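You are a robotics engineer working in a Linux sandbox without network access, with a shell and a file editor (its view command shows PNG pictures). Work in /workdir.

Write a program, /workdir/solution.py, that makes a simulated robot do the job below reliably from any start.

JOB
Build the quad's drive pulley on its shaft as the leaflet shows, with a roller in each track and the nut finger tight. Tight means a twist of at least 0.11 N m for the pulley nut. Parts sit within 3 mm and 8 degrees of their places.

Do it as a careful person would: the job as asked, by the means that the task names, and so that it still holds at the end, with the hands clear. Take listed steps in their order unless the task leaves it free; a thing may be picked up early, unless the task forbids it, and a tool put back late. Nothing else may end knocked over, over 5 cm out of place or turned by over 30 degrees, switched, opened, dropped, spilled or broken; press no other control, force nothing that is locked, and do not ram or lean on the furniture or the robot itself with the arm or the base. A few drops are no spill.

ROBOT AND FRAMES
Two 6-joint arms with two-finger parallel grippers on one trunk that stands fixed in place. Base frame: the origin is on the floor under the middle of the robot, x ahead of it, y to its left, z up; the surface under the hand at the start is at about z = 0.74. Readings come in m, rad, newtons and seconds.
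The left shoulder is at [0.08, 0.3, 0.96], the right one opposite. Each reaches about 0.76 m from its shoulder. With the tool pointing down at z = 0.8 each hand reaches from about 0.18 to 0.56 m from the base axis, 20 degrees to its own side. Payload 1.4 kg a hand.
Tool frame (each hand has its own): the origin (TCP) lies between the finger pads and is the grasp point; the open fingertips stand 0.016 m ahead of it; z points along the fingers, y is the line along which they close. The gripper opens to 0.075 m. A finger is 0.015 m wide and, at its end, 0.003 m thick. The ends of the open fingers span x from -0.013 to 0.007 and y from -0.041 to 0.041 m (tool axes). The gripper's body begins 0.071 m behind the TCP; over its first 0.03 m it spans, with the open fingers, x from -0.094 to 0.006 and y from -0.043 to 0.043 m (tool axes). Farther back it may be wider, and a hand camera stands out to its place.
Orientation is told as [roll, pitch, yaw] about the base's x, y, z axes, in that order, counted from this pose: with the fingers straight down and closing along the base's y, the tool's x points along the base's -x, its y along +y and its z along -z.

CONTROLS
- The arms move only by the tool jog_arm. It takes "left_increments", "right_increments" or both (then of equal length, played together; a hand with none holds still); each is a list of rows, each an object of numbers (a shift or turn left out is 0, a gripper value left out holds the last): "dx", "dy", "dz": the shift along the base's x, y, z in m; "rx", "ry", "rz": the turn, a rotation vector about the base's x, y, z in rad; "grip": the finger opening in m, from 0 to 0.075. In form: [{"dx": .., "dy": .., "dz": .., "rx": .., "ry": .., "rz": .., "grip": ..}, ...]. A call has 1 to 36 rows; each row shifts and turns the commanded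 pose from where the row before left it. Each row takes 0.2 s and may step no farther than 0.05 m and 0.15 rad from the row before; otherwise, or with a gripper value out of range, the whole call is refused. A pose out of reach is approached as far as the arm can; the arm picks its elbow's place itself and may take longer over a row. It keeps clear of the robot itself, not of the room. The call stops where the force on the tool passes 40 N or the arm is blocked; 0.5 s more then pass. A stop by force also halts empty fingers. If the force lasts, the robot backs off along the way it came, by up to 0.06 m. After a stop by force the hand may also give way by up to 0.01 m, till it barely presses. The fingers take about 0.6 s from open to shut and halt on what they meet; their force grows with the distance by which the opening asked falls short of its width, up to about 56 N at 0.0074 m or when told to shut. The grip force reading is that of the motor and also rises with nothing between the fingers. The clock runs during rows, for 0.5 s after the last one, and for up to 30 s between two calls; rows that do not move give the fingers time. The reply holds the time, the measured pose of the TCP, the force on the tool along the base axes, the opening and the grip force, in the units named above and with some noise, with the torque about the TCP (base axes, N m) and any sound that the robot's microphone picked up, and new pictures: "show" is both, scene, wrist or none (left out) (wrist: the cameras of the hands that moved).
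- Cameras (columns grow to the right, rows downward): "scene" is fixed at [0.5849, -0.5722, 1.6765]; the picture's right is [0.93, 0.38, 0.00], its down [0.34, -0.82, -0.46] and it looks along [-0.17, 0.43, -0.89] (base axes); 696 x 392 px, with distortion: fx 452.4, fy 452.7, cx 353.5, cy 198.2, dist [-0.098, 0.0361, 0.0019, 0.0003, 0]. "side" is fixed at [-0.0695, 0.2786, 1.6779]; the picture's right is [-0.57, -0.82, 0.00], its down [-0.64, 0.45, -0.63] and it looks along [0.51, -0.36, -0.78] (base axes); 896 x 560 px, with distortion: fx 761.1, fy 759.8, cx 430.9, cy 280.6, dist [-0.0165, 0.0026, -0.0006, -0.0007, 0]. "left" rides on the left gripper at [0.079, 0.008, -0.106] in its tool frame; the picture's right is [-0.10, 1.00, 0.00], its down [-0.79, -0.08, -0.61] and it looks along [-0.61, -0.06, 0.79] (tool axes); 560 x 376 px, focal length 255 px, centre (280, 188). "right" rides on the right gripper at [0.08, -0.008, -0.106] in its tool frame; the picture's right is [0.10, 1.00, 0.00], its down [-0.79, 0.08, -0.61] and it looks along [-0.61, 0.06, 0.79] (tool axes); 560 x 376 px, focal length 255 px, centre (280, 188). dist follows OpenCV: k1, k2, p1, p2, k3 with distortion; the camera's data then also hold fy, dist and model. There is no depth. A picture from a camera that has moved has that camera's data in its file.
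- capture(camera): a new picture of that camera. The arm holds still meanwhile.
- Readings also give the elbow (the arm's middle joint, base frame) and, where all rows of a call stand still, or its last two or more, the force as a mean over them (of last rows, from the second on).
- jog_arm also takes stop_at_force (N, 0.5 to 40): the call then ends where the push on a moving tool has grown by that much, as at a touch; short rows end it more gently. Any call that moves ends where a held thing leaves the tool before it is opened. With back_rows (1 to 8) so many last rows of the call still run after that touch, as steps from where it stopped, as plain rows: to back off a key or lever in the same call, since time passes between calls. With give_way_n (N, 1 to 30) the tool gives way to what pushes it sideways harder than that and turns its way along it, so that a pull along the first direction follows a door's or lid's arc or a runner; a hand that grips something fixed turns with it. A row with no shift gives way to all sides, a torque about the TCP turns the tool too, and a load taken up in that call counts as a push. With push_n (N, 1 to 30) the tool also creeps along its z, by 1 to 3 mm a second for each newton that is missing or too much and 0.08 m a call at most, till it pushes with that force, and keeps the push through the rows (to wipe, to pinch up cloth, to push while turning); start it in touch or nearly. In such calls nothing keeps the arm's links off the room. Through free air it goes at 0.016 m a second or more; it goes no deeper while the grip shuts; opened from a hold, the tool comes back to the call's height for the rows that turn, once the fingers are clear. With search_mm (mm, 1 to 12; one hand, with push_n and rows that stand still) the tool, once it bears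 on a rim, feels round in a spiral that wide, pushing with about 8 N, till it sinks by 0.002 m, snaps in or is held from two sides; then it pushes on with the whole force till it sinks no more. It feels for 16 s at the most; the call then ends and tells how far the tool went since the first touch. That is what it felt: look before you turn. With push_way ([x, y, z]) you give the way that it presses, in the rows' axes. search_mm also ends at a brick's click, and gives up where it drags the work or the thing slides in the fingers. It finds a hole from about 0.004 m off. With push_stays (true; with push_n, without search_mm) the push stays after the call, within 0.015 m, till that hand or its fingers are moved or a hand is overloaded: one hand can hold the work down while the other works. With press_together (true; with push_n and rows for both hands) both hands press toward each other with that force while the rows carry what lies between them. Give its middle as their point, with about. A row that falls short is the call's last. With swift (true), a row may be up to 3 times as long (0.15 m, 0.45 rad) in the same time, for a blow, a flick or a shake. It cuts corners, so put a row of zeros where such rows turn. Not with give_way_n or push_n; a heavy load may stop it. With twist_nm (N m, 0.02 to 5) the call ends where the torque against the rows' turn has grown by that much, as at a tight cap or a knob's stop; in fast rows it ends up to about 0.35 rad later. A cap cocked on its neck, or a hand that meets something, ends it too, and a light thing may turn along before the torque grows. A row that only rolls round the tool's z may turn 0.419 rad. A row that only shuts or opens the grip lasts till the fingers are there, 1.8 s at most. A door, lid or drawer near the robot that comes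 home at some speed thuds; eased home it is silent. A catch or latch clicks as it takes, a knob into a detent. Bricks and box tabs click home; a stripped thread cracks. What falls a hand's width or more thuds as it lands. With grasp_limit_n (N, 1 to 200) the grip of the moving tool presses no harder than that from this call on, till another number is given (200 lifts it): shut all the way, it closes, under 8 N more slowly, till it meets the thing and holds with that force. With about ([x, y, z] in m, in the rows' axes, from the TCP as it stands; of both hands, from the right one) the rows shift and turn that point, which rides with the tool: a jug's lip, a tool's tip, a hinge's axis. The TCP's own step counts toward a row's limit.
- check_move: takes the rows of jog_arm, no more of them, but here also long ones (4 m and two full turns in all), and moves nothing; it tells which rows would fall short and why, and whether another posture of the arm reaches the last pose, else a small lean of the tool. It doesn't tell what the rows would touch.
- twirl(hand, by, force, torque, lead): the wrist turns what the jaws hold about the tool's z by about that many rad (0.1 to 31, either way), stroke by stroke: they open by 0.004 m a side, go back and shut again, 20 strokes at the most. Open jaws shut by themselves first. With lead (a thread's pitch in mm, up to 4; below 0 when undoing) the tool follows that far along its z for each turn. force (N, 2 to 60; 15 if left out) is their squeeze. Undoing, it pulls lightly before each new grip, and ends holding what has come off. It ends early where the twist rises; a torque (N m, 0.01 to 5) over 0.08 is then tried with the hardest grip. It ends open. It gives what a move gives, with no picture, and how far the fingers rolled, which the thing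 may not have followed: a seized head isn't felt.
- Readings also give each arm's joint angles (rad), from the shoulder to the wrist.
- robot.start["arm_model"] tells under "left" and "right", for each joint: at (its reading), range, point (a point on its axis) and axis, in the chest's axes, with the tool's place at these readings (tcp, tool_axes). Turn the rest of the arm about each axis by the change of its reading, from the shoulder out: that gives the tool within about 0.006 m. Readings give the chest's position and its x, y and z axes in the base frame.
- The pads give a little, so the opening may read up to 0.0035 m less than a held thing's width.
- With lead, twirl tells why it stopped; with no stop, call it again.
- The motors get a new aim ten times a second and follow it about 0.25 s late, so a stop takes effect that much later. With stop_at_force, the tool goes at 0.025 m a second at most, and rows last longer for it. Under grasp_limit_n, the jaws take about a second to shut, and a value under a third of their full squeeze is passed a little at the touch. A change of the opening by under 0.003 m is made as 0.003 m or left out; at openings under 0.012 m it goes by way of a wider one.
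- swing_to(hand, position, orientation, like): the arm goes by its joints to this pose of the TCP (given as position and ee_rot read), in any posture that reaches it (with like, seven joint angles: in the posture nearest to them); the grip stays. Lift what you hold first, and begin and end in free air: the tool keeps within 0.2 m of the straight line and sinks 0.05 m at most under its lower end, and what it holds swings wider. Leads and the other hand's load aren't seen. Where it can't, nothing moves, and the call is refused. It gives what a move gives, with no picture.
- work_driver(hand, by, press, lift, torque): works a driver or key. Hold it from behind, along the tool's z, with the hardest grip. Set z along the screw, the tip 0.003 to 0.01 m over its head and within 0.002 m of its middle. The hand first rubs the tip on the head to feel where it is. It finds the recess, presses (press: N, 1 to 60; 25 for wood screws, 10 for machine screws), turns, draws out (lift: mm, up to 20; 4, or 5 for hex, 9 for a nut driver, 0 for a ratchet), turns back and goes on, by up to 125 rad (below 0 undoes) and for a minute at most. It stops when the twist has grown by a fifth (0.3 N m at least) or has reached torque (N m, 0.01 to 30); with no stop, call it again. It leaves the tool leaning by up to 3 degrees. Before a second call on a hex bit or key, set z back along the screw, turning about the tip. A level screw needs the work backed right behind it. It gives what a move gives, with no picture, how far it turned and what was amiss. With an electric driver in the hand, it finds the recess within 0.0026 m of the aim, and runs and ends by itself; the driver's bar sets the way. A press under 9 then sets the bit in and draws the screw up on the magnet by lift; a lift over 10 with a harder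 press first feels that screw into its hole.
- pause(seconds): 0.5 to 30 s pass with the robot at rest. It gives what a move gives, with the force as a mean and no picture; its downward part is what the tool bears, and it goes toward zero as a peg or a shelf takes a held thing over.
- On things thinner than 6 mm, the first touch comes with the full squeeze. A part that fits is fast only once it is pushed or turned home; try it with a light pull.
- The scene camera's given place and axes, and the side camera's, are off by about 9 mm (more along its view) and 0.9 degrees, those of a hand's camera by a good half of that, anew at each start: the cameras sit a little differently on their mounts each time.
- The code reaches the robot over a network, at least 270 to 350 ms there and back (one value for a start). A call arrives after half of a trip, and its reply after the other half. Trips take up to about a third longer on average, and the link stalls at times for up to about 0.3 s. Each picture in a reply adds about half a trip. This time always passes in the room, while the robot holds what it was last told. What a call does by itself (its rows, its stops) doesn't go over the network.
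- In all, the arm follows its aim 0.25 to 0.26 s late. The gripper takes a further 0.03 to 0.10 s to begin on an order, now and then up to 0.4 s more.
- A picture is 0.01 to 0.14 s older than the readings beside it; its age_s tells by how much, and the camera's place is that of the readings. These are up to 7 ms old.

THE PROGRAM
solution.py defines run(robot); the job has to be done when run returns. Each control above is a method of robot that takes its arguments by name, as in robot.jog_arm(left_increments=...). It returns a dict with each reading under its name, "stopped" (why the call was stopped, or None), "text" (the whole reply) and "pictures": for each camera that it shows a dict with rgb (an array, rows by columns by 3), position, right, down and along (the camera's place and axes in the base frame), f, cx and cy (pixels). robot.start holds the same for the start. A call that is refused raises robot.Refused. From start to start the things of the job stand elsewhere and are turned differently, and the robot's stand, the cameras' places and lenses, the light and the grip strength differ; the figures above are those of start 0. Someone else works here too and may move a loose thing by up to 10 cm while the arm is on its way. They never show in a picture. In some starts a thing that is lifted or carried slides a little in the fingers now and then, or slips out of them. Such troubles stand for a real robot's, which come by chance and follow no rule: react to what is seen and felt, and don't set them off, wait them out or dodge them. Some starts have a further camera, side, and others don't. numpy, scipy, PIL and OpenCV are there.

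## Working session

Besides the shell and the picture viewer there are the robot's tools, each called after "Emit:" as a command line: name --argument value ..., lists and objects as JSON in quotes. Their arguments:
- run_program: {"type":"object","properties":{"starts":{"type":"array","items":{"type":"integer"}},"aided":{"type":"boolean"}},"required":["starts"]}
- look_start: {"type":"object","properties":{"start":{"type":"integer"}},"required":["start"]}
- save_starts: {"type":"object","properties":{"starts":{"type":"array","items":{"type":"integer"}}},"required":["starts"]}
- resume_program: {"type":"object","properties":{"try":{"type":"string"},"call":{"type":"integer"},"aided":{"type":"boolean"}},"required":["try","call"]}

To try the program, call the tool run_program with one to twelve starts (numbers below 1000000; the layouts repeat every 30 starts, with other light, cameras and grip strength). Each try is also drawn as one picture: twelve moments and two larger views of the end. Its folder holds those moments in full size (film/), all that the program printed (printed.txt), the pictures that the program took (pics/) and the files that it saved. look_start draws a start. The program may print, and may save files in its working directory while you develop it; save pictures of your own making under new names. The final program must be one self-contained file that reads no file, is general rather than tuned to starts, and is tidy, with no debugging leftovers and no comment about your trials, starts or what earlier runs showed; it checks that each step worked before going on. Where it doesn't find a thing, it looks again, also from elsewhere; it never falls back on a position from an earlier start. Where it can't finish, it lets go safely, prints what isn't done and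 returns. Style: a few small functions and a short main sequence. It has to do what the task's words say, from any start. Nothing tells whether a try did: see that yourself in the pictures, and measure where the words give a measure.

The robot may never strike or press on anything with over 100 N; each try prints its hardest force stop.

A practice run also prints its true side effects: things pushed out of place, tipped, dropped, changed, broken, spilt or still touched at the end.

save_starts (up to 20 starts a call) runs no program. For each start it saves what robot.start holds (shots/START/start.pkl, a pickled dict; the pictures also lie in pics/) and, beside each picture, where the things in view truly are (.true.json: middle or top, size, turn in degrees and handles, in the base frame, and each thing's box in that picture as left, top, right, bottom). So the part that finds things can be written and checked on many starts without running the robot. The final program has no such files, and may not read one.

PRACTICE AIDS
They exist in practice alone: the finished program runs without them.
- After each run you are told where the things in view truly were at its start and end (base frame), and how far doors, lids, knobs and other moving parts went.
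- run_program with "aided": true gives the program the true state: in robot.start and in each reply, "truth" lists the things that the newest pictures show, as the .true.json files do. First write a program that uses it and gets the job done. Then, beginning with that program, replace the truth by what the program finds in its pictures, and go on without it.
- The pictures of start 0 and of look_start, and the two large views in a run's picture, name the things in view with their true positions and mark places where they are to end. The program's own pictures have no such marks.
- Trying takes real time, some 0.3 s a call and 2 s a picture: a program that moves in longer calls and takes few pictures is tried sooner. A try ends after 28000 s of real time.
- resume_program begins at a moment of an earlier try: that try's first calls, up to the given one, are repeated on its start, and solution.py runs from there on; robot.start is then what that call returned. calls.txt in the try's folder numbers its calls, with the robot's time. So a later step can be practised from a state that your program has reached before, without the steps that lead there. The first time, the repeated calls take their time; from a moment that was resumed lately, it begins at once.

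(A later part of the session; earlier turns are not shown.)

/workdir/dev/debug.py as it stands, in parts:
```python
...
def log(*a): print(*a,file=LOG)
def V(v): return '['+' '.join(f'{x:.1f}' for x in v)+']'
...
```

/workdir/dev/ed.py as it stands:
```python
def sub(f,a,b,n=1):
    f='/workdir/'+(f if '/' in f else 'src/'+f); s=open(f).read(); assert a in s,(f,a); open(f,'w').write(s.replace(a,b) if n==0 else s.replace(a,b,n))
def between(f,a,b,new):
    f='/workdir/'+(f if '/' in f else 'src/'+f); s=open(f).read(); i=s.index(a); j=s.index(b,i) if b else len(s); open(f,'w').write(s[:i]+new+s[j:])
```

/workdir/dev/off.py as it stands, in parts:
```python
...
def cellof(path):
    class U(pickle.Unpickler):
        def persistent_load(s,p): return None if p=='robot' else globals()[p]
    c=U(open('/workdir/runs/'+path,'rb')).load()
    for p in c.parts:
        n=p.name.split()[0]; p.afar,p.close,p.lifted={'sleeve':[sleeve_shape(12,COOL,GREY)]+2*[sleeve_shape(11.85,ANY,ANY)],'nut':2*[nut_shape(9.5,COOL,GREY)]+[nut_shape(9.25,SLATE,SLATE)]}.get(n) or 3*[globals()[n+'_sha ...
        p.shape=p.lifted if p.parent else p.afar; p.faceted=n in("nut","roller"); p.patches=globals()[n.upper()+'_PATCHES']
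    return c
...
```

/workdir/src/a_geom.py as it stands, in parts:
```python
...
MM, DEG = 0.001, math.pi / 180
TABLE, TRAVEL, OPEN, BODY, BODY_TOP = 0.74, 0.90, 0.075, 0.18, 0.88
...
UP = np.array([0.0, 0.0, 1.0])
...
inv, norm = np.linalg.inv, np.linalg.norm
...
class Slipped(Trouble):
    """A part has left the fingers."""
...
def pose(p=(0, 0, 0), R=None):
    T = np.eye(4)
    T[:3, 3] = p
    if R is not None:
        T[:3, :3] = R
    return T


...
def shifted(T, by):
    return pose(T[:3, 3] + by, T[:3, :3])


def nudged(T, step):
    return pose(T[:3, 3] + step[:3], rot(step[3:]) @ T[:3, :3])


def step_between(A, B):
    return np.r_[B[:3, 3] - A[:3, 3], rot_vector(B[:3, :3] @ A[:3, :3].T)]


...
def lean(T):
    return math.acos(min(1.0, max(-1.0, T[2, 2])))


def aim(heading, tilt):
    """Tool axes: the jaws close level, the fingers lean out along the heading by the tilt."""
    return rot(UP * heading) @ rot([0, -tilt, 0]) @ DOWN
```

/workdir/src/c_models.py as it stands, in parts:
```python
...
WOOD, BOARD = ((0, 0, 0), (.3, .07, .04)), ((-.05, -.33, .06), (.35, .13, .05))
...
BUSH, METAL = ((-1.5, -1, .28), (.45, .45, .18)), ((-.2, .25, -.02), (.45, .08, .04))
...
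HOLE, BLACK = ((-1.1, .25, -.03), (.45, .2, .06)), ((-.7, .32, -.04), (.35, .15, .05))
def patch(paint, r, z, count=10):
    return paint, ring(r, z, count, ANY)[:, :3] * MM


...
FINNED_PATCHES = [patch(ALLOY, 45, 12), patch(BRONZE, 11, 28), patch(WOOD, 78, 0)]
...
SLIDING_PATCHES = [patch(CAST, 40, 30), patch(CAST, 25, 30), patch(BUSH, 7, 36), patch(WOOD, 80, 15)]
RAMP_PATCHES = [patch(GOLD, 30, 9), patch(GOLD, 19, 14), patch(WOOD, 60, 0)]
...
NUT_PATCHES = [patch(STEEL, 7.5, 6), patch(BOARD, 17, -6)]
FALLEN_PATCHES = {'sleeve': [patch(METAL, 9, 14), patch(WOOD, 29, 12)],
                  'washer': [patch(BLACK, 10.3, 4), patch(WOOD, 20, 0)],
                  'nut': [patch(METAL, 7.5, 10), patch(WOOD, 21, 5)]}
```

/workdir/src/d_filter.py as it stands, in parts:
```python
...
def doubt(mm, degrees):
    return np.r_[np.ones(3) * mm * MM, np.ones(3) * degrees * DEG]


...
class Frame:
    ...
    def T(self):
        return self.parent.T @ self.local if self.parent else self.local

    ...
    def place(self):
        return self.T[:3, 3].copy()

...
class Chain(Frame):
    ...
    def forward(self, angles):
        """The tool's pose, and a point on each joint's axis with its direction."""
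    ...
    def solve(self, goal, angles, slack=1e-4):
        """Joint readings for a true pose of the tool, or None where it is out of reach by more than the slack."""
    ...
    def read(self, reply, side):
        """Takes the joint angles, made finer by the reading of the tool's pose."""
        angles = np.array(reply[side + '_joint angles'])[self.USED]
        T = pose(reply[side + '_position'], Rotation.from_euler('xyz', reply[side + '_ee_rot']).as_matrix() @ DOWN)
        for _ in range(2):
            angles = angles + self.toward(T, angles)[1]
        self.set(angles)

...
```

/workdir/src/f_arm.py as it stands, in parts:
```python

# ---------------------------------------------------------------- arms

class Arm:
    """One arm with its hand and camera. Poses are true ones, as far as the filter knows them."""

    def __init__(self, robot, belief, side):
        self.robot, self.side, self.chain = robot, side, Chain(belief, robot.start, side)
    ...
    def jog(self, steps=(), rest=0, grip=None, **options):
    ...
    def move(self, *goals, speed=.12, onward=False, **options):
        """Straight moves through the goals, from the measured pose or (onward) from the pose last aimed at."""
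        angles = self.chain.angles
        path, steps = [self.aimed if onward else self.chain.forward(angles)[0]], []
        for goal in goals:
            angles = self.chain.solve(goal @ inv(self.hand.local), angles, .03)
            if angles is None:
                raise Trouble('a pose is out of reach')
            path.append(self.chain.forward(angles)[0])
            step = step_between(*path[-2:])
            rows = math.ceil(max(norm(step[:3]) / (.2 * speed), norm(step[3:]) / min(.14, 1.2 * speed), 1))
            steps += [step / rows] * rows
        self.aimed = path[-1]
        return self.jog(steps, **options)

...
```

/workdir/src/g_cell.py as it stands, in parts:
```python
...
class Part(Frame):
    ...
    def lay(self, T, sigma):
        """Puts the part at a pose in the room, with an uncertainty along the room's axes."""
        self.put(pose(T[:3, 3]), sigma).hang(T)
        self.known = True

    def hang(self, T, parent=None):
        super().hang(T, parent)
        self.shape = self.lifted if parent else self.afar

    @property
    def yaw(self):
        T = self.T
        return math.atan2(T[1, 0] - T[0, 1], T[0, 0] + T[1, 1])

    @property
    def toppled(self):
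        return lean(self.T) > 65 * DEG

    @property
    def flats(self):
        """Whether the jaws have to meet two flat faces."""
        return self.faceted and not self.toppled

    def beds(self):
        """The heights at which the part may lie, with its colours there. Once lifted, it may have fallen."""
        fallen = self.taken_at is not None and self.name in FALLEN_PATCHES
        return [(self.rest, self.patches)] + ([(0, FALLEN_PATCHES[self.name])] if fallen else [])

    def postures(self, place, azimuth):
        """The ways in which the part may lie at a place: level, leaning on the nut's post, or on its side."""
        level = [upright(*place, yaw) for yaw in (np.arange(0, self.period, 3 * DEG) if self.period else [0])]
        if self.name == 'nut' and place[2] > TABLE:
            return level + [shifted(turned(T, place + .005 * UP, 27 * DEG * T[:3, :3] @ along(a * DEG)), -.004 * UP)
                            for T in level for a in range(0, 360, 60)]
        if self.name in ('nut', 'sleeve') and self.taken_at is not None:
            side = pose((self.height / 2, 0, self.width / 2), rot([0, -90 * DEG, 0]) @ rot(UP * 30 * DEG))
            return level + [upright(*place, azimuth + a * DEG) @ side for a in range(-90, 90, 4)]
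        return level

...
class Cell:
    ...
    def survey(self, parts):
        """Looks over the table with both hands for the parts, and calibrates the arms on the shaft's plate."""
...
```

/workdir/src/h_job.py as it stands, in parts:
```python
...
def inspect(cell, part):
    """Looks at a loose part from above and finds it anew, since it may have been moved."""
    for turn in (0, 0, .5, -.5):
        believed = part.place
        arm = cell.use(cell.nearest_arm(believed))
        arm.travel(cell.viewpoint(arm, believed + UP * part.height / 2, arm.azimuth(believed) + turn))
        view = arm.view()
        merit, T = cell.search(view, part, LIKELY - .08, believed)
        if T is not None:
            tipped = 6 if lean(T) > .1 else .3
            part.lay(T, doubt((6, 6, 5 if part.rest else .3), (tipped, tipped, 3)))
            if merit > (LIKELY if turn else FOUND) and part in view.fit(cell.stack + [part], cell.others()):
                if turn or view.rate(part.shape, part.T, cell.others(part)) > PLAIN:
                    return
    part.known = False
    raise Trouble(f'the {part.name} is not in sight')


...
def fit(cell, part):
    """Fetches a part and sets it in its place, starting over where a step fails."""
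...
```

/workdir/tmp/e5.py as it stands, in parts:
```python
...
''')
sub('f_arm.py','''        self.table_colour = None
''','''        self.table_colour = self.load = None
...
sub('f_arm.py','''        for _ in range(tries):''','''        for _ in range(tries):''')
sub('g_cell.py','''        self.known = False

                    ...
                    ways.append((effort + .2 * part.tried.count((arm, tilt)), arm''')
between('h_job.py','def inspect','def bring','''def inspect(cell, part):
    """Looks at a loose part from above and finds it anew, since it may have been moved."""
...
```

```bash
cd /workdir; grep -n -B9 -A2 "shifted in the fingers" runs/045_start82/log.txt | cut -c1-190 | head -14; grep -B3 -A3 "slipped out" runs/045_start69/log.txt | cut -c1-170 | head -8; n=$(grep -B3 "shifted in the fingers" runs/045_start82/log.txt | grep -o ' v[0-9]*' | tr -d ' v' | head -1); dev/vs 045_start82 None 2 0.55 $((n-1)) $n
```

```text
167-158 237s r take/settle d[1.3 0.2 -0.9] lag[0.5 0.1 1.5 0.2 -0.2 -0.0] Fz0 Tz0.03 g55.0/0 
168-159 238s r take/settle d[-0.5 -0.1 -1.5] lag[1.7 1.2 2.1 0.2 -0.5 -0.3] Fz-1 Tz-0.01 g55.0/0 
169-160 239s r take/settle d[-1.7 -1.2 -2.1] lag[0.5 0.0 0.8 0.0 -0.1 -0.3] Fz-0 Tz-0.01 g55.0/0 
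170-161 240s r build/take d[0.0 0.0 0.0] lag[0.2 0.1 0.3 0.1 -0.0 0.0] Fz0 Tz-0.01 g32.3/54 
171-162 242s r take/settle d[0.0 0.0 25.0] lag[-7.5 -2.1 -23.2 -0.7 2.1 -0.0] Fz-2 Tz0.02 g32.3/55 slid[137.4 4.9 2.0] 2.0 
172-163 243s r take/settle d[7.5 2.1 23.2] lag[-11.2 -5.1 -22.0 -1.4 3.6 -0.5] Fz-2 Tz-0.05 g32.3/54 slid[132.9 1.3 3.0] 3.7 
173-164 245s r take/settle d[11.2 5.0 21.9] lag[-3.6 -0.1 -7.5 -0.6 1.5 0.0] Fz-4 Tz-0.05 g32.3/54 slid[141.7 7.1 17.8] 1.5 
174-  v37 c165 take/watch: sli(NO) 0.04 [141.7 7.1 17.8] l1.5 y104.2 err[-0.9 19.1 2.8] t1 y73.0
175-  v38 c165 take/watch: sli(NO) 0.04 [141.7 7.1 17.8] l1.5 y104.2 err[-0.9 19.1 2.8] t1 y73.0
176:TROUBLE the sliding sheave has shifted in the fingers take/watch
177-166 248s r free_hands/travel d[3.6 0.1 2.5] lag[0.8 1.4 1.5 -0.1 0.1 -0.1] Fz-4 Tz-0.01 g32.3/54 slid[147.0 9.1 22.1] 0.1 
178-167 249s r free_hands/settle d[-0.9 -1.5 -21.6] lag[3.4 -0.1 14.6 0.4 -1.2 0.1] Fz-1 Tz-0.12 g32.5/17 slid[150.3 8.0 15.4] 1.5 
141 196s l take/settle d[-0.1 0.0 25.0] lag[-10.0 2.8 -21.8 1.4 2.9 -0.1] Fz-5 Tz-0.02 g31.9/59 slid[128.5 56.0 3.0] 3.1 
142 197s l take/settle d[10.0 -2.7 21.8] lag[-4.2 0.0 -5.8 0.5 1.2 -0.1] Fz-6 Tz0.02 g31.9/59 slid[135.6 52.6 19.2] 1.2 
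  v35 c143 take/watch: sli 0.36 [134.7 53.3 19.3] l1.5 y34.7 err[-1.2 -2.2 2.3] t2 y5.0
TROUBLE the sliding sheave has slipped out bring/travel
145 202s l build/free_hands d[0.0 0.0 0.0] lag[20.2 -6.5 -23.7 -2.2 -5.2 0.1] Fz-1 Tz-0.01 g12.0/0 slid[157.7 45.0 125.0] 4.5 
146 203s l build/free_hands d[-0.2 0.1 30.0] lag[0.3 -0.1 2.2 -0.3 -0.7 0.0] Fz-2 Tz0.03 g12.0/0 
147 204s l inspect/travel d[-58.7 26.5 -37.3] lag[-1.2 -1.3 -3.7 0.4 0.8 0.1] Fz-0 Tz0.05 g12.0/0 
```

View /workdir/tmp/a.png

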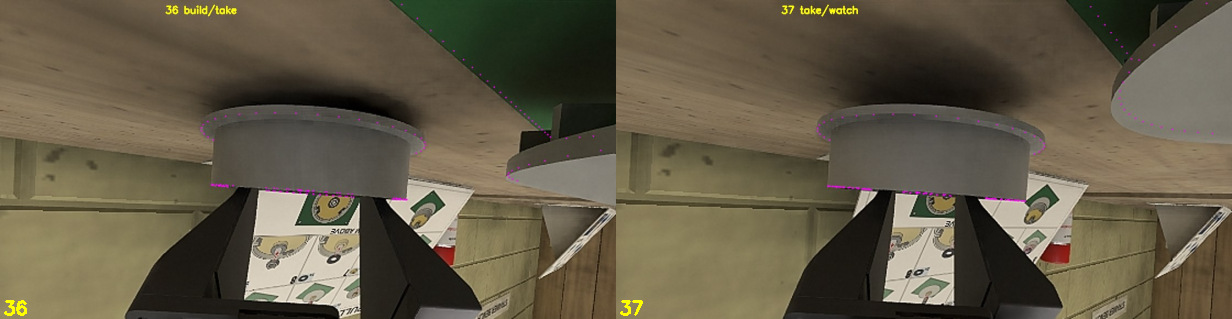

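```bash
cd /workdir; PYTHONPATH=dev python - <<'E'
from ed import *
sub('f_arm.py',"""            rows = math.ceil(max(norm(step[:3]) / (.2 * speed), norm(step[3:]) / min(.14, 1.2 * speed), 1))
""","""            stretched = max(norm((T[:3, 3] - self.base)[:2]) for T in path[-2:]) > FAR
            pace = .2 * min(speed, .05 if stretched else 1)
            rows = math.ceil(max(norm(step[:3]) / pace, norm(step[3:]) / min(.14, 1.2 * speed), 1))
""")
sub('f_arm.py',"""# ---------------------------------------------------------------- arms

""","""# ---------------------------------------------------------------- arms

FAR = .53  # Beyond this reach the soft arm swings unless it goes slowly.


""")
sub('g_cell.py',"""        fallen = self.taken_at is not None and self.name in FALLEN_PATCHES
        return [(self.rest, self.patches)] + ([(0, FALLEN_PATCHES[self.name])] if fallen else [])
""","""        fallen = self.handled and self.name in FALLEN_BEDS
        return [(self.rest, self.patches)] + ([FALLEN_BEDS[self.name]] if fallen else [])
""")
sub('g_cell.py',"if self.name in ('nut', 'sleeve') and self.taken_at is not None:","if self.name in ('nut', 'sleeve') and self.handled:")
sub('g_cell.py',"""    @property
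    def toppled(self):""","""    @property
    def handled(self):
        return self.taken_at is not None

    @property
    def toppled(self):""")
between('c_models.py',"FALLEN_PATCHES =",None,"""FALLEN_BEDS = {'finned sheave': (.005, FINNED_PATCHES[:-1]), 'sliding sheave': (.005, SLIDING_PATCHES[:-1]),
               'ramp plate': (.005, RAMP_PATCHES[:-1]), 'sleeve': (0, [patch(METAL, 9, 14), patch(WOOD, 29, 12)]),
               'washer': (0, [patch(BLACK, 10.3, 4), patch(WOOD, 20, 0)]),
               'nut': (0, [patch(METAL, 7.5, 10), patch(WOOD, 21, 5)])}
""")
sub('h_job.py',"""            tipped = 6 if lean(T) > .1 else .3
            part.lay(T, doubt((6, 6, 5 if part.rest else .3), (tipped, tipped, 3)))
""","""            tipped = 6 if lean(T) > .1 or part.handled and part.radius > .04 else .3
            part.lay(T, doubt((6, 6, 5 if part.rest or part.handled else .3), (tipped, tipped, 3)))
""")
E
cat > dev/drop2.py <<'E'

_bring=bring; DROPS={}
def bring(cell,arm,part,seat):
    rng=DROPS.setdefault('rng',np.random.default_rng(int(abs(cell.shaft.place[0])*1e7)))
    todo=DROPS.setdefault('todo',list(rng.permutation(['finned sheave','sliding sheave','ramp plate','sleeve'])[:3]))
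    if part.name in todo:
        todo.remove(part.name); tr=arm.travel; f=rng.uniform(-.3,1)
        def travel(goal,height=TRAVEL,**k):
            here=arm.hand.T; top=shifted(here,UP*(height-here[2,3]))
            if f<0: arm.move(shifted(here,UP*(height-here[2,3])*(1+2*f)))
            else: arm.move(top); arm.move(nudged(top,f*step_between(top,goal)),speed=.16)
            log('TROUBLE-INJECT',part.name,round(f,2),V(part.place*1000)); arm.jog(rest=6,grip=arm.gap+.006); raise Slipped('test drop')
        arm.travel=travel
        try: _bring(cell,arm,part,seat)
        finally: del arm.travel
    _bring(cell,arm,part,seat)
def build(cell,left):
    cell.survey([cell.finned, cell.sleeve, cell.sliding, cell.rollers[0], cell.ramp, cell.washer, cell.nut])
    for p in (cell.finned,cell.sleeve,cell.sliding,cell.ramp):
        try: fit(cell,p)
        except Trouble: print('LOST',p.name); log('TROUBLE LOST',p.name)
E
dev/mk dev/drop2.py
```

```text
1414 solution.py
```

```bash
cd /workdir; python - <<'E'
s=open('dev/drop2.py').read(); s=s[:s.index('def build')]+'''_build=build
def build(cell,left):
    del left[-2:]; _build(cell,left)
def tighten(cell): pass
'''
open('dev/drop2.py','w').write(s)
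E
dev/mk dev/drop2.py
```

```text
1413 solution.py
```

Emit:
run_program --starts '[80,78,74,82,73,69,89,40]' --aided true

```text
start 80: the program ran to its end; ended at 1145 s after 722 calls; force stops 0; side effects: none; picture: runs/046_start80/film.png
truly, at the start (base frame, m): finned sheave middle [0.374, 0.155, 0.755], turned -116.0 degrees; pulley sleeve middle [0.545, 0.179, 0.76], turned -122.0 degrees; sliding sheave middle [0.491, 0.406, 0.759], turned -146.0 degrees; roller weight middle [0.505, -0.081, 0.757], turned 0.0 degrees; roller weight middle [0.505, -0.125, 0.757], turned 0.0 degrees; roller weight middle [0.505, -0.169, 0.757], turned 0.0 degrees; roller weight middle [0.549, -0.081, 0.757], turned 0.0 degrees; roller weight middle [0.549, -0.125, 0.757], turned 0.0 degrees; roller weight middle [0.549, -0.169, 0.757], turned 0.0 degrees; ramp plate middle [0.397, -0.002, 0.752], turned -12.0 degrees; pulley washer middle [0.518, -0.247, 0.758], turned -90.0 degrees; pulley nut middle [0.519, -0.287, 0.757], turned -102.0 degrees
truly, at the end (base frame, m): finned sheave middle [0.548, 0.05, 0.777], turned -150.0 degrees; pulley sleeve middle [0.548, 0.05, 0.812], turned -35.0 degrees; sliding sheave middle [0.549, 0.049, 0.811], turned 98.0 degrees; roller weight middle [0.545, 0.076, 0.815], turned -82.0 degrees; roller weight middle [0.553, 0.024, 0.815], turned -82.0 degrees; roller weight middle [0.528, 0.033, 0.815], turned -142.0 degrees; roller weight middle [0.569, 0.065, 0.815], turned 38.0 degrees; roller weight middle [0.573, 0.039, 0.815], turned -22.0 degrees; roller weight middle [0.525, 0.059, 0.815], turned 158.0 degrees; ramp plate middle [0.407, -0.019, 0.753], turned -60.0 degrees; pulley washer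 middle [0.518, -0.247, 0.758], turned -90.0 degrees; pulley nut middle [0.519, -0.287, 0.757], turned -102.0 degrees
Starting over, since test drop.
Starting over, since test drop.
Starting over, since test drop.
Starting over, since the ramp plate has slipped out.
Starting over, since the ramp plate is not in sight.
Starting over, since the ramp plate has been moved.
Starting over, since the fingers missed the ramp plate.
Starting over, since the fingers missed the ramp plate.
Stopped, since the ramp plate could not be fitted. Not done: ramp plate, tightening the nut

start 78: the program ran to its end; ended at 941 s after 627 calls; force stops 1, the hardest at 40 N; side effects: none; picture: runs/046_start78/film.png
truly, at the start (base frame, m): finned sheave middle [0.376, 0.176, 0.755], turned 18.0 degrees; pulley sleeve middle [0.469, 0.287, 0.76], turned 40.0 degrees; sliding sheave middle [0.637, 0.262, 0.759], turned -83.0 degrees; roller weight middle [0.455, -0.081, 0.757], turned 0.0 degrees; roller weight middle [0.455, -0.125, 0.757], turned 0.0 degrees; roller weight middle [0.455, -0.169, 0.757], turned 0.0 degrees; roller weight middle [0.499, -0.081, 0.757], turned 0.0 degrees; roller weight middle [0.499, -0.125, 0.757], turned 0.0 degrees; roller weight middle [0.499, -0.169, 0.757], turned 0.0 degrees; ramp plate middle [0.622, 0.05, 0.752], turned 171.0 degrees; pulley washer middle [0.468, -0.247, 0.758], turned -90.0 degrees; pulley nut middle [0.468, -0.303, 0.761], turned -90.0 degrees
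truly, at the end (base frame, m): finned sheave middle [0.498, 0.05, 0.777], turned 9.0 degrees; pulley sleeve middle [0.498, 0.05, 0.812], turned 119.0 degrees; sliding sheave middle [0.497, 0.05, 0.811], turned 144.0 degrees; roller weight middle [0.494, 0.024, 0.815], turned -95.0 degrees; roller weight middle [0.521, 0.06, 0.815], turned -154.0 degrees; roller weight middle [0.474, 0.039, 0.815], turned -156.0 degrees; roller weight middle [0.518, 0.034, 0.815], turned -35.0 degrees; roller weight middle [0.475, 0.065, 0.815], turned 144.0 degrees; roller weight middle [0.5, 0.076, 0.815], turned 84.0 degrees; ramp plate middle [0.498, 0.049, 0.83], turned 145.0 degrees; pulley washer middle [0.468, -0.247, 0.758], turned -90.0 degrees; pulley nut middle [0.468, -0.303, 0.761], turned -90.0 degrees
Starting over, since test drop.
Starting over, since test drop.
Starting over, since the roller has been moved.
Starting over, since test drop.
The pulley is built and its nut is tight.

start 74: the program ran to its end; ended at 1172 s after 730 calls; force stops 0; side effects: none; picture: runs/046_start74/film.png
truly, at the start (base frame, m): finned sheave middle [0.436, 0.087, 0.755], turned -109.0 degrees; pulley sleeve middle [0.682, -0.117, 0.76], turned 114.0 degrees; sliding sheave middle [0.566, 0.298, 0.759], turned -69.0 degrees; roller weight middle [0.505, -0.231, 0.757], turned 0.0 degrees; roller weight middle [0.505, -0.275, 0.757], turned 0.0 degrees; roller weight middle [0.505, -0.319, 0.757], turned 0.0 degrees; roller weight middle [0.549, -0.231, 0.757], turned 0.0 degrees; roller weight middle [0.549, -0.275, 0.757], turned 0.0 degrees; roller weight middle [0.549, -0.319, 0.757], turned 0.0 degrees; ramp plate middle [0.742, -0.309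, 0.752], turned 151.0 degrees; pulley washer middle [0.518, -0.397, 0.758], turned -90.0 degrees; pulley nut middle [0.518, -0.453, 0.761], turned -90.0 degrees
truly, at the end (base frame, m): finned sheave middle [0.548, -0.1, 0.777], turned -104.0 degrees; pulley sleeve middle [0.548, -0.1, 0.812], turned 86.0 degrees; sliding sheave middle [0.548, -0.1, 0.811], turned 31.0 degrees; roller weight middle [0.571, -0.113, 0.815], turned -29.0 degrees; roller weight middle [0.524, -0.087, 0.815], turned 151.0 degrees; roller weight middle [0.525, -0.113, 0.815], turned -152.0 degrees; roller weight middle [0.57, -0.086, 0.815], turned 31.0 degrees; roller weight middle [0.548, -0.126, 0.815], turned -89.0 degrees; roller weight middle [0.547, -0.074, 0.815], turned 91.0 degrees; ramp plate middle [0.548, -0.1, 0.83], turned 151.0 degrees; pulley washer middle [0.518, -0.397, 0.758], turned -90.0 degrees; pulley nut middle [0.518, -0.453, 0.761], turned -90.0 degrees
Starting over, since test drop.
Starting over, since the finned sheave has slipped out.
Starting over, since test drop.
Starting over, since the sliding sheave has been moved.
Starting over, since test drop.
The pulley is built and its nut is tight.

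start 82: the program ran to its end; ended at 1032 s after 648 calls; force stops 0; side effects: cv boss was dropped, not set down; cv fan was dropped, not set down; cv ramp was dropped, not set down; picture: runs/046_start82/film.png
truly, at the start (base frame, m): finned sheave middle [0.39, 0.091, 0.755], turned 177.0 degrees; pulley sleeve middle [0.545, 0.126, 0.76], turned -116.0 degrees; sliding sheave middle [0.676, 0.032, 0.759], turned 73.0 degrees; roller weight middle [0.505, -0.181, 0.757], turned 0.0 degrees; roller weight middle [0.505, -0.225, 0.757], turned 0.0 degrees; roller weight middle [0.505, -0.269, 0.757], turned 0.0 degrees; roller weight middle [0.549, -0.181, 0.757], turned 0.0 degrees; roller weight middle [0.549, -0.225, 0.757], turned 0.0 degrees; roller weight middle [0.549, -0.269, 0.757], turned 0.0 degrees; ramp plate middle [0.363, -0.049, 0.752], turned 166.0 degrees; pulley washer middle [0.518, -0.347, 0.758], turned -90.0 degrees; pulley nut middle [0.518, -0.403, 0.761], turned -90.0 degrees
truly, at the end (base frame, m): finned sheave middle [0.548, -0.05, 0.777], turned 179.0 degrees; pulley sleeve middle [0.548, -0.051, 0.812], turned 170.0 degrees; sliding sheave middle [0.548, -0.051, 0.811], turned -34.0 degrees; roller weight middle [0.571, -0.04, 0.815], turned 26.0 degrees; roller weight middle [0.546, -0.078, 0.815], turned -94.0 degrees; roller weight middle [0.525, -0.062, 0.815], turned -154.0 degrees; roller weight middle [0.569, -0.066, 0.815], turned 146.0 degrees; roller weight middle [0.55, -0.025, 0.815], turned 86.0 degrees; roller weight middle [0.527, -0.036, 0.815], turned 146.0 degrees; ramp plate middle [0.548, -0.051, 0.83], turned -154.0 degrees; pulley washer middle [0.518, -0.347, 0.758],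 turned -90.0 degrees; pulley nut middle [0.518, -0.403, 0.761], turned -90.0 degrees
Starting over, since test drop.
Starting over, since test drop.
Starting over, since test drop.
The pulley is built and its nut is tight.

start 73: the program ran to its end; ended at 964 s after 650 calls; force stops 0; side effects: cv fan was dropped, not set down; cv sheave was dropped, not set down; cv ramp was dropped, not set down; picture: runs/046_start73/film.png
truly, at the start (base frame, m): finned sheave middle [0.438, 0.253, 0.755], turned -161.0 degrees; pulley sleeve middle [0.531, 0.141, 0.76], turned -132.0 degrees; sliding sheave middle [0.653, 0.12, 0.759], turned -105.0 degrees; roller weight middle [0.505, -0.181, 0.757], turned 0.0 degrees; roller weight middle [0.505, -0.225, 0.757], turned 0.0 degrees; roller weight middle [0.505, -0.269, 0.757], turned 0.0 degrees; roller weight middle [0.549, -0.181, 0.757], turned 0.0 degrees; roller weight middle [0.549, -0.225, 0.757], turned 0.0 degrees; roller weight middle [0.549, -0.269, 0.757], turned 0.0 degrees; ramp plate middle [0.385, -0.049, 0.752], turned 67.0 degrees; pulley washer middle [0.518, -0.347, 0.758], turned -90.0 degrees; pulley nut middle [0.518, -0.403, 0.761], turned -90.0 degrees
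truly, at the end (base frame, m): finned sheave middle [0.548, -0.05, 0.777], turned -178.0 degrees; pulley sleeve middle [0.548, -0.05, 0.812], turned -120.0 degrees; sliding sheave middle [0.549, -0.05, 0.811], turned 138.0 degrees; roller weight middle [0.529, -0.033, 0.815], turned 138.0 degrees; roller weight middle [0.569, -0.068, 0.815], turned -42.0 degrees; roller weight middle [0.524, -0.059, 0.815], turned -162.0 degrees; roller weight middle [0.573, -0.042, 0.815], turned 17.0 degrees; roller weight middle [0.543, -0.075, 0.815], turned -102.0 degrees; roller weight middle [0.554, -0.026, 0.815], turned 78.0 degrees; ramp plate middle [0.548, -0.05, 0.83], turned 18.0 degrees; pulley washer middle [0.518, -0.347, 0.758], turned -90.0 degrees; pulley nut middle [0.518, -0.403, 0.761], turned -90.0 degrees
Starting over, since test drop.
Starting over, since test drop.
Starting over, since test drop.
The pulley is built and its nut is tight.

start 69: the program ran to its end; ended at 874 s after 601 calls; force stops 0; side effects: none; picture: runs/046_start69/film.png
truly, at the start (base frame, m): finned sheave middle [0.531, 0.203, 0.755], turned -110.0 degrees; pulley sleeve middle [0.473, 0.388, 0.76], turned 88.0 degrees; sliding sheave middle [0.638, 0.053, 0.759], turned 5.0 degrees; roller weight middle [0.455, -0.131, 0.757], turned 0.0 degrees; roller weight middle [0.455, -0.175, 0.757], turned 0.0 degrees; roller weight middle [0.455, -0.219, 0.757], turned 0.0 degrees; roller weight middle [0.499, -0.131, 0.757], turned 0.0 degrees; roller weight middle [0.499, -0.175, 0.757], turned 0.0 degrees; roller weight middle [0.499, -0.219, 0.757], turned 0.0 degrees; ramp plate middle [0.628, -0.134, 0.752], turned -102.0 degrees; pulley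 washer middle [0.468, -0.297, 0.758], turned -90.0 degrees; pulley nut middle [0.467, -0.337, 0.757], turned -88.0 degrees
truly, at the end (base frame, m): finned sheave middle [0.498, 0.0, 0.777], turned -117.0 degrees; pulley sleeve middle [0.498, 0.0, 0.812], turned 2.0 degrees; sliding sheave middle [0.498, 0.0, 0.811], turned 98.0 degrees; roller weight middle [0.475, 0.01, 0.815], turned 157.0 degrees; roller weight middle [0.478, -0.016, 0.815], turned -142.0 degrees; roller weight middle [0.495, 0.026, 0.815], turned 97.0 degrees; roller weight middle [0.519, 0.016, 0.815], turned 38.0 degrees; roller weight middle [0.502, -0.027, 0.815], turned -82.0 degrees; roller weight middle [0.523, -0.01, 0.815], turned -22.0 degrees; ramp plate middle [0.498, 0.0, 0.83], turned -142.0 degrees; pulley washer middle [0.468, -0.297, 0.758], turned -90.0 degrees; pulley nut middle [0.467, -0.337, 0.757], turned -88.0 degrees
Starting over, since test drop.
Starting over, since test drop.
Starting over, since test drop.
The pulley is built and its nut is tight.

start 89: the program ran to its end; ended at 1144 s after 730 calls; force stops 0; side effects: none; picture: runs/046_start89/film.png
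truly, at the start (base frame, m): finned sheave middle [0.489, 0.256, 0.755], turned 64.0 degrees; pulley sleeve middle [0.544, 0.119, 0.76], turned -37.0 degrees; sliding sheave middle [0.655, -0.161, 0.759], turned -22.0 degrees; roller weight middle [0.505, -0.181, 0.757], turned 0.0 degrees; roller weight middle [0.505, -0.225, 0.757], turned 0.0 degrees; roller weight middle [0.505, -0.269, 0.757], turned 0.0 degrees; roller weight middle [0.549, -0.181, 0.757], turned 0.0 degrees; roller weight middle [0.549, -0.225, 0.757], turned 0.0 degrees; roller weight middle [0.549, -0.269, 0.757], turned 0.0 degrees; ramp plate middle [0.73, -0.342, 0.752], turned -140.0 degrees; pulley washer middle [0.518, -0.347, 0.758], turned -90.0 degrees; pulley nut middle [0.518, -0.403, 0.761], turned -90.0 degrees
truly, at the end (base frame, m): finned sheave middle [0.548, -0.05, 0.777], turned 9.0 degrees; pulley sleeve middle [0.548, -0.05, 0.812], turned -109.0 degrees; sliding sheave middle [0.548, -0.05, 0.811], turned 25.0 degrees; roller weight middle [0.57, -0.066, 0.815], turned -35.0 degrees; roller weight middle [0.572, -0.039, 0.815], turned 25.0 degrees; roller weight middle [0.55, -0.025, 0.815], turned 85.0 degrees; roller weight middle [0.701, 0.078, 0.749], turned 173.0 degrees; roller weight middle [0.523, -0.061, 0.815], turned -155.0 degrees; roller weight middle [0.546, -0.076, 0.815], turned -95.0 degrees; ramp plate middle [0.73, -0.342, 0.752], turned -140.0 degrees; pulley washer middle [0.518, -0.347, 0.758], turned -90.0 degrees; pulley nut middle [0.518, -0.403, 0.761], turned -90.0 degrees
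Starting over, since test drop.
Starting over, since test drop.
Starting over, since the roller has slipped out.
Starting over, since the roller is not in sight.
Starting over, since the roller is out of reach.
Starting over, since the roller is out of reach.
Starting over, since the roller is out of reach.
Starting over, since the roller is out of reach.
Stopped, since the roller could not be fitted. Not done: roller, ramp plate, tightening the nut

start 40: the program ran to its end; ended at 891 s after 605 calls; force stops 0; side effects: none; picture: runs/046_start40/film.png
truly, at the start (base frame, m): finned sheave middle [0.632, 0.023, 0.755], turned -5.0 degrees; pulley sleeve middle [0.304, 0.275, 0.76], turned 99.0 degrees; sliding sheave middle [0.544, 0.31, 0.759], turned 171.0 degrees; roller weight middle [0.455, -0.131, 0.757], turned 0.0 degrees; roller weight middle [0.455, -0.175, 0.757], turned 0.0 degrees; roller weight middle [0.455, -0.219, 0.757], turned 0.0 degrees; roller weight middle [0.499, -0.131, 0.757], turned 0.0 degrees; roller weight middle [0.499, -0.175, 0.757], turned 0.0 degrees; roller weight middle [0.499, -0.219, 0.757], turned 0.0 degrees; ramp plate middle [0.653, -0.269, 0.752], turned -130.0 degrees; pulley washer middle [0.468, -0.297, 0.758], turned -90.0 degrees; pulley nut middle [0.47, -0.353, 0.761], turned -91.0 degrees
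truly, at the end (base frame, m): finned sheave middle [0.498, 0.0, 0.777], turned -1.0 degrees; pulley sleeve middle [0.498, 0.0, 0.812], turned 101.0 degrees; sliding sheave middle [0.498, 0.0, 0.811], turned -61.0 degrees; roller weight middle [0.485, 0.023, 0.815], turned 119.0 degrees; roller weight middle [0.484, -0.023, 0.815], turned -121.0 degrees; roller weight middle [0.472, 0.0, 0.815], turned -180.0 degrees; roller weight middle [0.512, 0.022, 0.815], turned 59.0 degrees; roller weight middle [0.511, -0.023, 0.815], turned -60.0 degrees; roller weight middle [0.524, 0.0, 0.815], turned -1.0 degrees; ramp plate middle [0.498, 0.0, 0.83], turned -61.0 degrees; pulley washer middle [0.468, -0.297, 0.758], turned -90.0 degrees; pulley nut middle [0.47, -0.353, 0.761], turned -91.0 degrees
Starting over, since test drop.
Starting over, since the sliding sheave has been moved.
Starting over, since the sliding sheave has slipped out.
Starting over, since test drop.
Starting over, since test drop.
The pulley is built and its nut is tight.
```

```bash
cd /workdir; for s in 80 78 74 89 40 82 73 69; do echo "== $s"; grep -E "^TROUBLE|^MOVED|limit at|blocked" runs/046_start$s/log.txt | grep -v "test drop" | cut -c1-150 | head -14; done
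```

```text
== 80
TROUBLE-INJECT finned sheave 0.9 [567.9 144.7 888.8]
MOVED finned sheave [621.0 158.0 759.0] tilt 4 from [374.0 155.0 755.0]
TROUBLE-INJECT sleeve 0.45 [551.3 118.1 895.3]
MOVED pulley sleeve [543.0 154.0 752.0] tilt 90 from [545.0 179.0 760.0]
MOVED pulley sleeve [306.0 303.0 760.0] tilt 0 from [545.0 179.0 760.0]
TROUBLE-INJECT sliding sheave 0.42 [538.2 299.6 892.3]
MOVED sliding sheave [532.0 300.0 759.0] tilt 0 from [491.0 406.0 759.0]
TROUBLE the ramp plate has slipped out bring/line_up
MOVED ramp plate [407.0 -19.0 753.0] tilt 180 from [397.0 -2.0 752.0]
TROUBLE the ramp plate is not in sight build/inspect
TROUBLE the ramp plate has been moved build/take
TROUBLE the fingers missed the ramp plate build/take
TROUBLE the fingers missed the ramp plate build/take
TROUBLE the ramp plate could not be fitted build/build
== 78
TROUBLE-INJECT finned sheave -0.02 [359.8 182.3 884.9]
MOVED finned sheave [381.0 175.0 755.0] tilt 0 from [376.0 176.0 755.0]
TROUBLE-INJECT sleeve 0.5 [469.0 176.5 890.3]
MOVED pulley sleeve [514.0 152.0 752.0] tilt 90 from [469.0 287.0 760.0]
MOVED pulley sleeve [333.0 295.0 760.0] tilt 180 from [469.0 287.0 760.0]
MOVED roller weight [456.0 -112.0 757.0] tilt 90 from [455.0 -125.0 757.0]
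TROUBLE the roller has been moved build/take
577 867s l bring/travel d[-5.4 1.8 119.2] lag[0.0 0.0 0.0 0.0 0.0 0.0] Fz-1 Tz-0.05 g24.9/57 ramp[101.8 10.1 114.9] 4.6 stopped in row 12 (left hand):
TROUBLE-INJECT ramp plate 0.66 [546.0 119.9 882.8]
MOVED ramp plate [605.0 116.0 752.0] tilt 0 from [622.0 50.0 752.0]
== 74
TROUBLE-INJECT finned sheave 0.59 [467.2 28.1 891.8]
MOVED finned sheave [471.0 30.0 755.0] tilt 0 from [436.0 87.0 755.0]
TROUBLE the finned sheave has slipped out bring/line_up
MOVED finned sheave [519.0 -28.0 761.0] tilt 0 from [471.0 30.0 755.0]
TROUBLE-INJECT sleeve -0.18 [670.6 -127.4 835.4]
MOVED pulley sleeve [676.0 -118.0 760.0] tilt 0 from [682.0 -117.0 760.0]
MOVED sliding sheave [646.0 300.0 759.0] tilt 0 from [566.0 298.0 759.0]
TROUBLE the sliding sheave has been moved build/take
TROUBLE-INJECT sliding sheave 0.77 [620.0 68.7 901.1]
MOVED sliding sheave [625.0 74.0 759.0] tilt 0 from [646.0 300.0 759.0]
== 89
TROUBLE-INJECT finned sheave 0.51 [543.7 154.1 892.4]
MOVED pulley sleeve [548.0 118.0 760.0] tilt 0 from [544.0 119.0 760.0]
TROUBLE-INJECT sliding sheave 0.37 [611.2 -166.4 866.4]
MOVED sliding sheave [633.0 -158.0 759.0] tilt 0 from [655.0 -161.0 759.0]
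TROUBLE the roller has slipped out bring/travel
MOVED roller weight [701.0 78.0 749.0] tilt 90 from [549.0 -181.0 757.0]
TROUBLE the roller is not in sight build/inspect
TROUBLE the roller is out of reach build/build
TROUBLE the roller is out of reach build/build
TROUBLE the roller is out of reach build/build
TROUBLE the roller is out of reach build/build
TROUBLE the roller could not be fitted build/build
== 40
TROUBLE-INJECT finned sheave 0.62 [555.7 63.4 877.6]
MOVED finned sheave [589.0 60.0 759.0] tilt 4 from [632.0 23.0 755.0]
MOVED sliding sheave [475.0 237.0 759.0] tilt 0 from [544.0 310.0 759.0]
TROUBLE the sliding sheave has been moved build/take
TROUBLE the sliding sheave has slipped out take/settle
MOVED sliding sheave [455.0 240.0 759.0] tilt 0 from [475.0 237.0 759.0]
TROUBLE-INJECT sliding sheave -0.22 [436.5 244.0 831.9]
MOVED sliding sheave [435.0 233.0 759.0] tilt 0 from [455.0 240.0 759.0]
TROUBLE-INJECT ramp plate 0.87 [540.3 -109.4 880.9]
MOVED ramp plate [586.0 -134.0 752.0] tilt 0 from [653.0 -269.0 752.0]
== 82
TROUBLE-INJECT finned sheave 0.16 [411.9 88.8 890.9]
MOVED finned sheave [420.0 82.0 755.0] tilt 0 from [390.0 91.0 755.0]
TROUBLE-INJECT sleeve 0.53 [541.6 44.7 894.4]
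MOVED pulley sleeve [575.0 161.0 752.0] tilt 90 from [545.0 126.0 760.0]
212 350s l bring/travel d[-3.9 1.7 129.7] lag[0.0 0.0 0.0 0.0 0.0 -0.0] Fz-3 Tz0.01 g32.5/55 slid[102.1 95.3 93.9] 7.4 stopped in row 13 (left hand): 
TROUBLE-INJECT ramp plate 0.9 [471.6 41.2 890.1]
MOVED ramp plate [468.0 36.0 756.0] tilt 4 from [363.0 -49.0 752.0]
== 73
TROUBLE-INJECT finned sheave 0.2 [474.4 204.3 891.0]
MOVED finned sheave [450.0 206.0 755.0] tilt 0 from [438.0 253.0 755.0]
TROUBLE-INJECT sliding sheave 0.01 [651.1 109.2 875.5]
MOVED sliding sheave [638.0 125.0 759.0] tilt 0 from [653.0 120.0 759.0]
TROUBLE-INJECT ramp plate 0.04 [382.8 -56.1 889.9]
MOVED ramp plate [388.0 -45.0 752.0] tilt 0 from [385.0 -49.0 752.0]
== 69
TROUBLE-INJECT finned sheave 0.92 [544.5 94.6 894.0]
MOVED finned sheave [535.0 108.0 759.0] tilt 4 from [531.0 203.0 755.0]
TROUBLE-INJECT sliding sheave 0.1 [626.5 55.1 881.5]
MOVED sliding sheave [608.0 75.0 759.0] tilt 0 from [638.0 53.0 759.0]
TROUBLE-INJECT ramp plate -0.27 [626.6 -134.9 828.3]
MOVED ramp plate [622.0 -126.0 752.0] tilt 0 from [628.0 -134.0 752.0]
```

```bash
cd /workdir; grep -B4 -A2 "^577 " runs/046_start78/log.txt | cut -c1-330; echo; grep -B4 -A2 "^212 " runs/046_start82/log.txt | cut -c1-330;  grep "PLAN ramp" runs/046_start78/log.txt; grep "PLAN sli" runs/046_start82/log.txt; ls runs/046_start78 | grep -v -E "^(v|d|cell_)[0-9]"
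```

```text
573 859s l build/take d[0.0 0.0 0.0] lag[-0.8 -0.2 1.8 0.2 0.3 -0.1] Fz0 Tz0.00 g24.9/58 
574 860s l take/settle d[-0.3 0.1 25.0] lag[-6.3 4.0 -17.5 0.7 1.9 0.1] Fz-3 Tz0.02 g24.9/58 ramp[115.8 6.6 7.5] 2.1 
575 862s l take/settle d[6.2 -4.0 17.5] lag[0.0 0.9 3.0 -0.2 -0.1 0.3] Fz-2 Tz-0.02 g24.9/58 ramp[124.0 3.0 27.3] 0.0 
  v132 c576 take/watch: fin 0.00 | ram 0.32 [124.7 1.9 28.1] l0.4 y82.6 err[-12.0 12.2 0.6] t0 y171.0
577 867s l bring/travel d[-5.4 1.8 119.2] lag[0.0 0.0 0.0 0.0 0.0 0.0] Fz-1 Tz-0.05 g24.9/57 ramp[101.8 10.1 114.9] 4.6 stopped in row 12 (left hand): the force on the tool passed its limit at 40 N (the readings are from after the stop); the commanded pose is now the measured one
578 869s l bring/travel d[-35.5 50.2 33.2]rz-11 lag[-4.5 1.3 -6.0 0.4 1.4 0.4] Fz0 Tz0.05 g24.9/58 ramp[61.5 58.6 142.8] 1.4 
TROUBLE-INJECT ramp plate 0.66 [546.0 119.9 882.8]

208 342s l take/settle d[-0.1 0.0 25.0] lag[-8.1 4.9 -23.2 1.1 2.6 -0.0] Fz-1 Tz0.03 g32.5/54 slid[116.6 91.1 2.5] 2.7 
209 344s l take/settle d[8.1 -4.9 23.2] lag[-6.9 1.2 -9.4 1.1 2.2 -0.1] Fz-5 Tz-0.06 g32.5/54 slid[118.2 87.5 16.2] 2.3 
210 345s l take/settle d[6.9 -1.2 9.4] lag[-2.3 2.3 -9.1 0.5 1.2 0.0] Fz-3 Tz0.08 g32.5/54 slid[123.6 88.2 16.4] 1.1 
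  v50 c211 take/watch: sli 0.28 [123.6 87.6 17.3] l1.0 y104.2 err[-5.8 13.9 3.3] t1 y73.0
212 350s l bring/travel d[-3.9 1.7 129.7] lag[0.0 0.0 0.0 0.0 0.0 -0.0] Fz-3 Tz0.01 g32.5/55 slid[102.1 95.3 93.9] 7.4 stopped in row 13 (left hand): the arm was blocked; the commanded pose is now the measured one
213 353s l bring/travel d[-52.7 5.4 54.7] lag[-4.0 4.9 -21.0 1.6 3.2 0.4] Fz-4 Tz0.03 g32.5/54 slid[48.9 103.4 127.6] 3.5 
  v51 c214 line_up/watch: sli 0.21 [49.7 103.3 117.1] l4.4 y102.5 err[-18.6 15.1 -13.0] t2 y71.0
PLAN ramp plate [607.5 64.6 739.9] left [35.0 -53.3 -80.8]
PLAN ramp plate [591.6 129.5 739.4] left [30.0 -32.8 -10.6]
PLAN sliding sheave [668.9 44.7 740.1] left [45.0 -22.7 -35.6]
calls.txt
film
film.png
log.txt
pics
printed.txt
solution.py
```

```bash
cd /workdir; cat > tmp/el.py <<'E'
exec(open('/workdir/dev/off.py').read())
import re
c=cellof('046_start78/'+[f for f in __import__('os').listdir('/workdir/runs/046_start78') if f.startswith('cell_')][0])
a=c.arms[1]; ch=a.chain; print(ch.limits/DEG)
for e in (0,10,15,20,28,35,45,55,70):
    q=a.home.copy(); q[2]=e*DEG; P=ch.forward(q)[1]; print(e,round(norm(P[3]-P[1])*1000,1),end=' | ')
print()
ch.limits[2,0]=0
rows=[]
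for f in sorted(glob.glob('/workdir/runs/04[1256]_*/log.txt')):
    plan=None
    for l in open(f):
        m=re.match(r'PLAN (.*) \[(.*?)\] (left|right) \[(.*?)\]',l)
        if m:
            p=np.array(m[2].split(),float)/1000; arm=c.arms[m[3]=='left']; t,h,_=np.array(m[4].split(),float)*DEG; plan=None
            if norm((p-arm.base)[:2])>.5:
                arm.chain.limits[2,0]=0; arm.chain.errors[:]=0
                q=[arm.chain.solve(pose((p[0],p[1],z),aim(h,t)),arm.home,.05) for z in (.775,.90)]
                plan=[f[14:25],m[1][:3],round(norm((p-arm.base)[:2])*1000),round(t/DEG),[None if x is None else round(x[2]/DEG) for x in q],[]]; rows.append(plan)
        m=re.match(r'(\d+) \d+s (.) (\S+) d\[(.*?)\](rz-?\d+)? lag\[(.*?)\]',l)
        if m and plan and m[3] in('take/travel','bring/travel'):
            d=np.array(m[4].split(),float); g=np.array(m[6].split(),float)
            if abs(d[2])>60 and np.hypot(*d[:2])<25 and (d[2]<0 or m[3][0]=='b'): plan[5].append('STOP' if 'stopped' in l else round(g[2]))
for r in sorted(rows,key=lambda r:r[4][1] or 0)[:48]: print(*r)
E
python tmp/el.py
```

```text
[[-145.7  170.7]
 [ -85.7  115.7]
 [  28.   172.7]
 [ -85.7   85.7]
 [   4.3  175.7]
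 [-115.7  115.7]]
0 512.6 | 10 516.0 | 15 516.3 | 20 515.5 | 28 512.3 | 35 507.4 | 45 497.2 | 55 483.2 | 70 455.3 | 
041_start41 ram 658 45 [39, -6] [19, -21]
042_start49 sli 574 25 [47, -5] [-1, -28]
042_start51 ram 614 35 [45, -1] [6, 3]
042_start35 ram 624 35 [39, 0] [4, 9]
042_start40 fin 624 35 [40, 3] [-35, 'STOP']
041_start44 sle 640 40 [38, 5] [-16]
041_start44 sle 698 55 [36, 5] [-4, 0]
041_start46 ram 692 50 [14, 8] [0, 0]
041_start44 ram 673 50 [40, 9] [2, -3]
045_start76 ram 690 50 [25, 9] [2, 12]
042_start59 ram 657 45 [44, 11] [-19, 9]
045_start89 ram 657 45 [44, 11] [-19, 15]
045_start82 sli 686 50 [21, 12] [-3, -4]
045_start69 sli 613 35 [49, 14] [-2, 3]
046_start69 sli 590 30 [50, 14] [0, 1]
046_start40 ram 577 30 [51, 15] [-7, 9]
046_start74 sle 635 40 [43, 16] [6, 2]
046_start82 sli 660 45 [41, 16] [4, 'STOP']
041_start42 ram 604 35 [44, 17] [-28, -1]
042_start52 sli 660 45 [42, 17] [-21, -33]
045_start82 sli 660 45 [41, 17] [-14]
046_start69 ram 586 30 [51, 18] [4, 9]
041_start45 ram 684 50 [34, 19] [-5, -16]
045_start75 ram 684 50 [34, 20] [0, 14]
041_start36 sli 611 35 [50, 21] [3, -19]
041_start39 ram 585 30 [52, 21] [-2, 1]
042_start57 ram 653 50 [45, 21] [5, 7]
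046_start78 ram 596 35 [51, 21] [-8, 'STOP']
041_start34 ram 649 45 [47, 23] [7, 11]
045_start74 sle 588 30 [52, 23] [-5, 10]
045_start78 ram 594 35 [52, 25] ['STOP', 7]
045_start69 ram 586 30 [53, 27] [-2, 13]
045_start82 sli 686 55 [43, 27] [0]
045_start74 ram 672 50 [46, 28] [18, 27]
041_start33 sli 584 30 [55, 30] [0, -15]
046_start74 ram 670 50 [47, 30] [6, 5]
041_start39 sli 628 40 [52, 31] [0, 4]
045_start63 sli 582 30 [56, 33] [-5, -1]
045_start69 sli 627 40 [53, 33] [5]
046_start69 sli 627 40 [53, 33] [-1, 8]
042_start38 sli 604 35 [55, 34] [2, 1]
042_start56 ram 604 35 [55, 34] [6, 10]
042_start59 sli 603 35 [55, 34] [-3, 13]
045_start73 sli 625 40 [54, 35] [3, 5]
045_start89 sli 603 35 [56, 35] [1, 10]
046_start73 sli 625 40 [54, 35] [3, 15]
046_start89 sli 580 30 [57, 35] [1, -7]
041_start39 fin 556 25 [58, 36] [2, 8]
```

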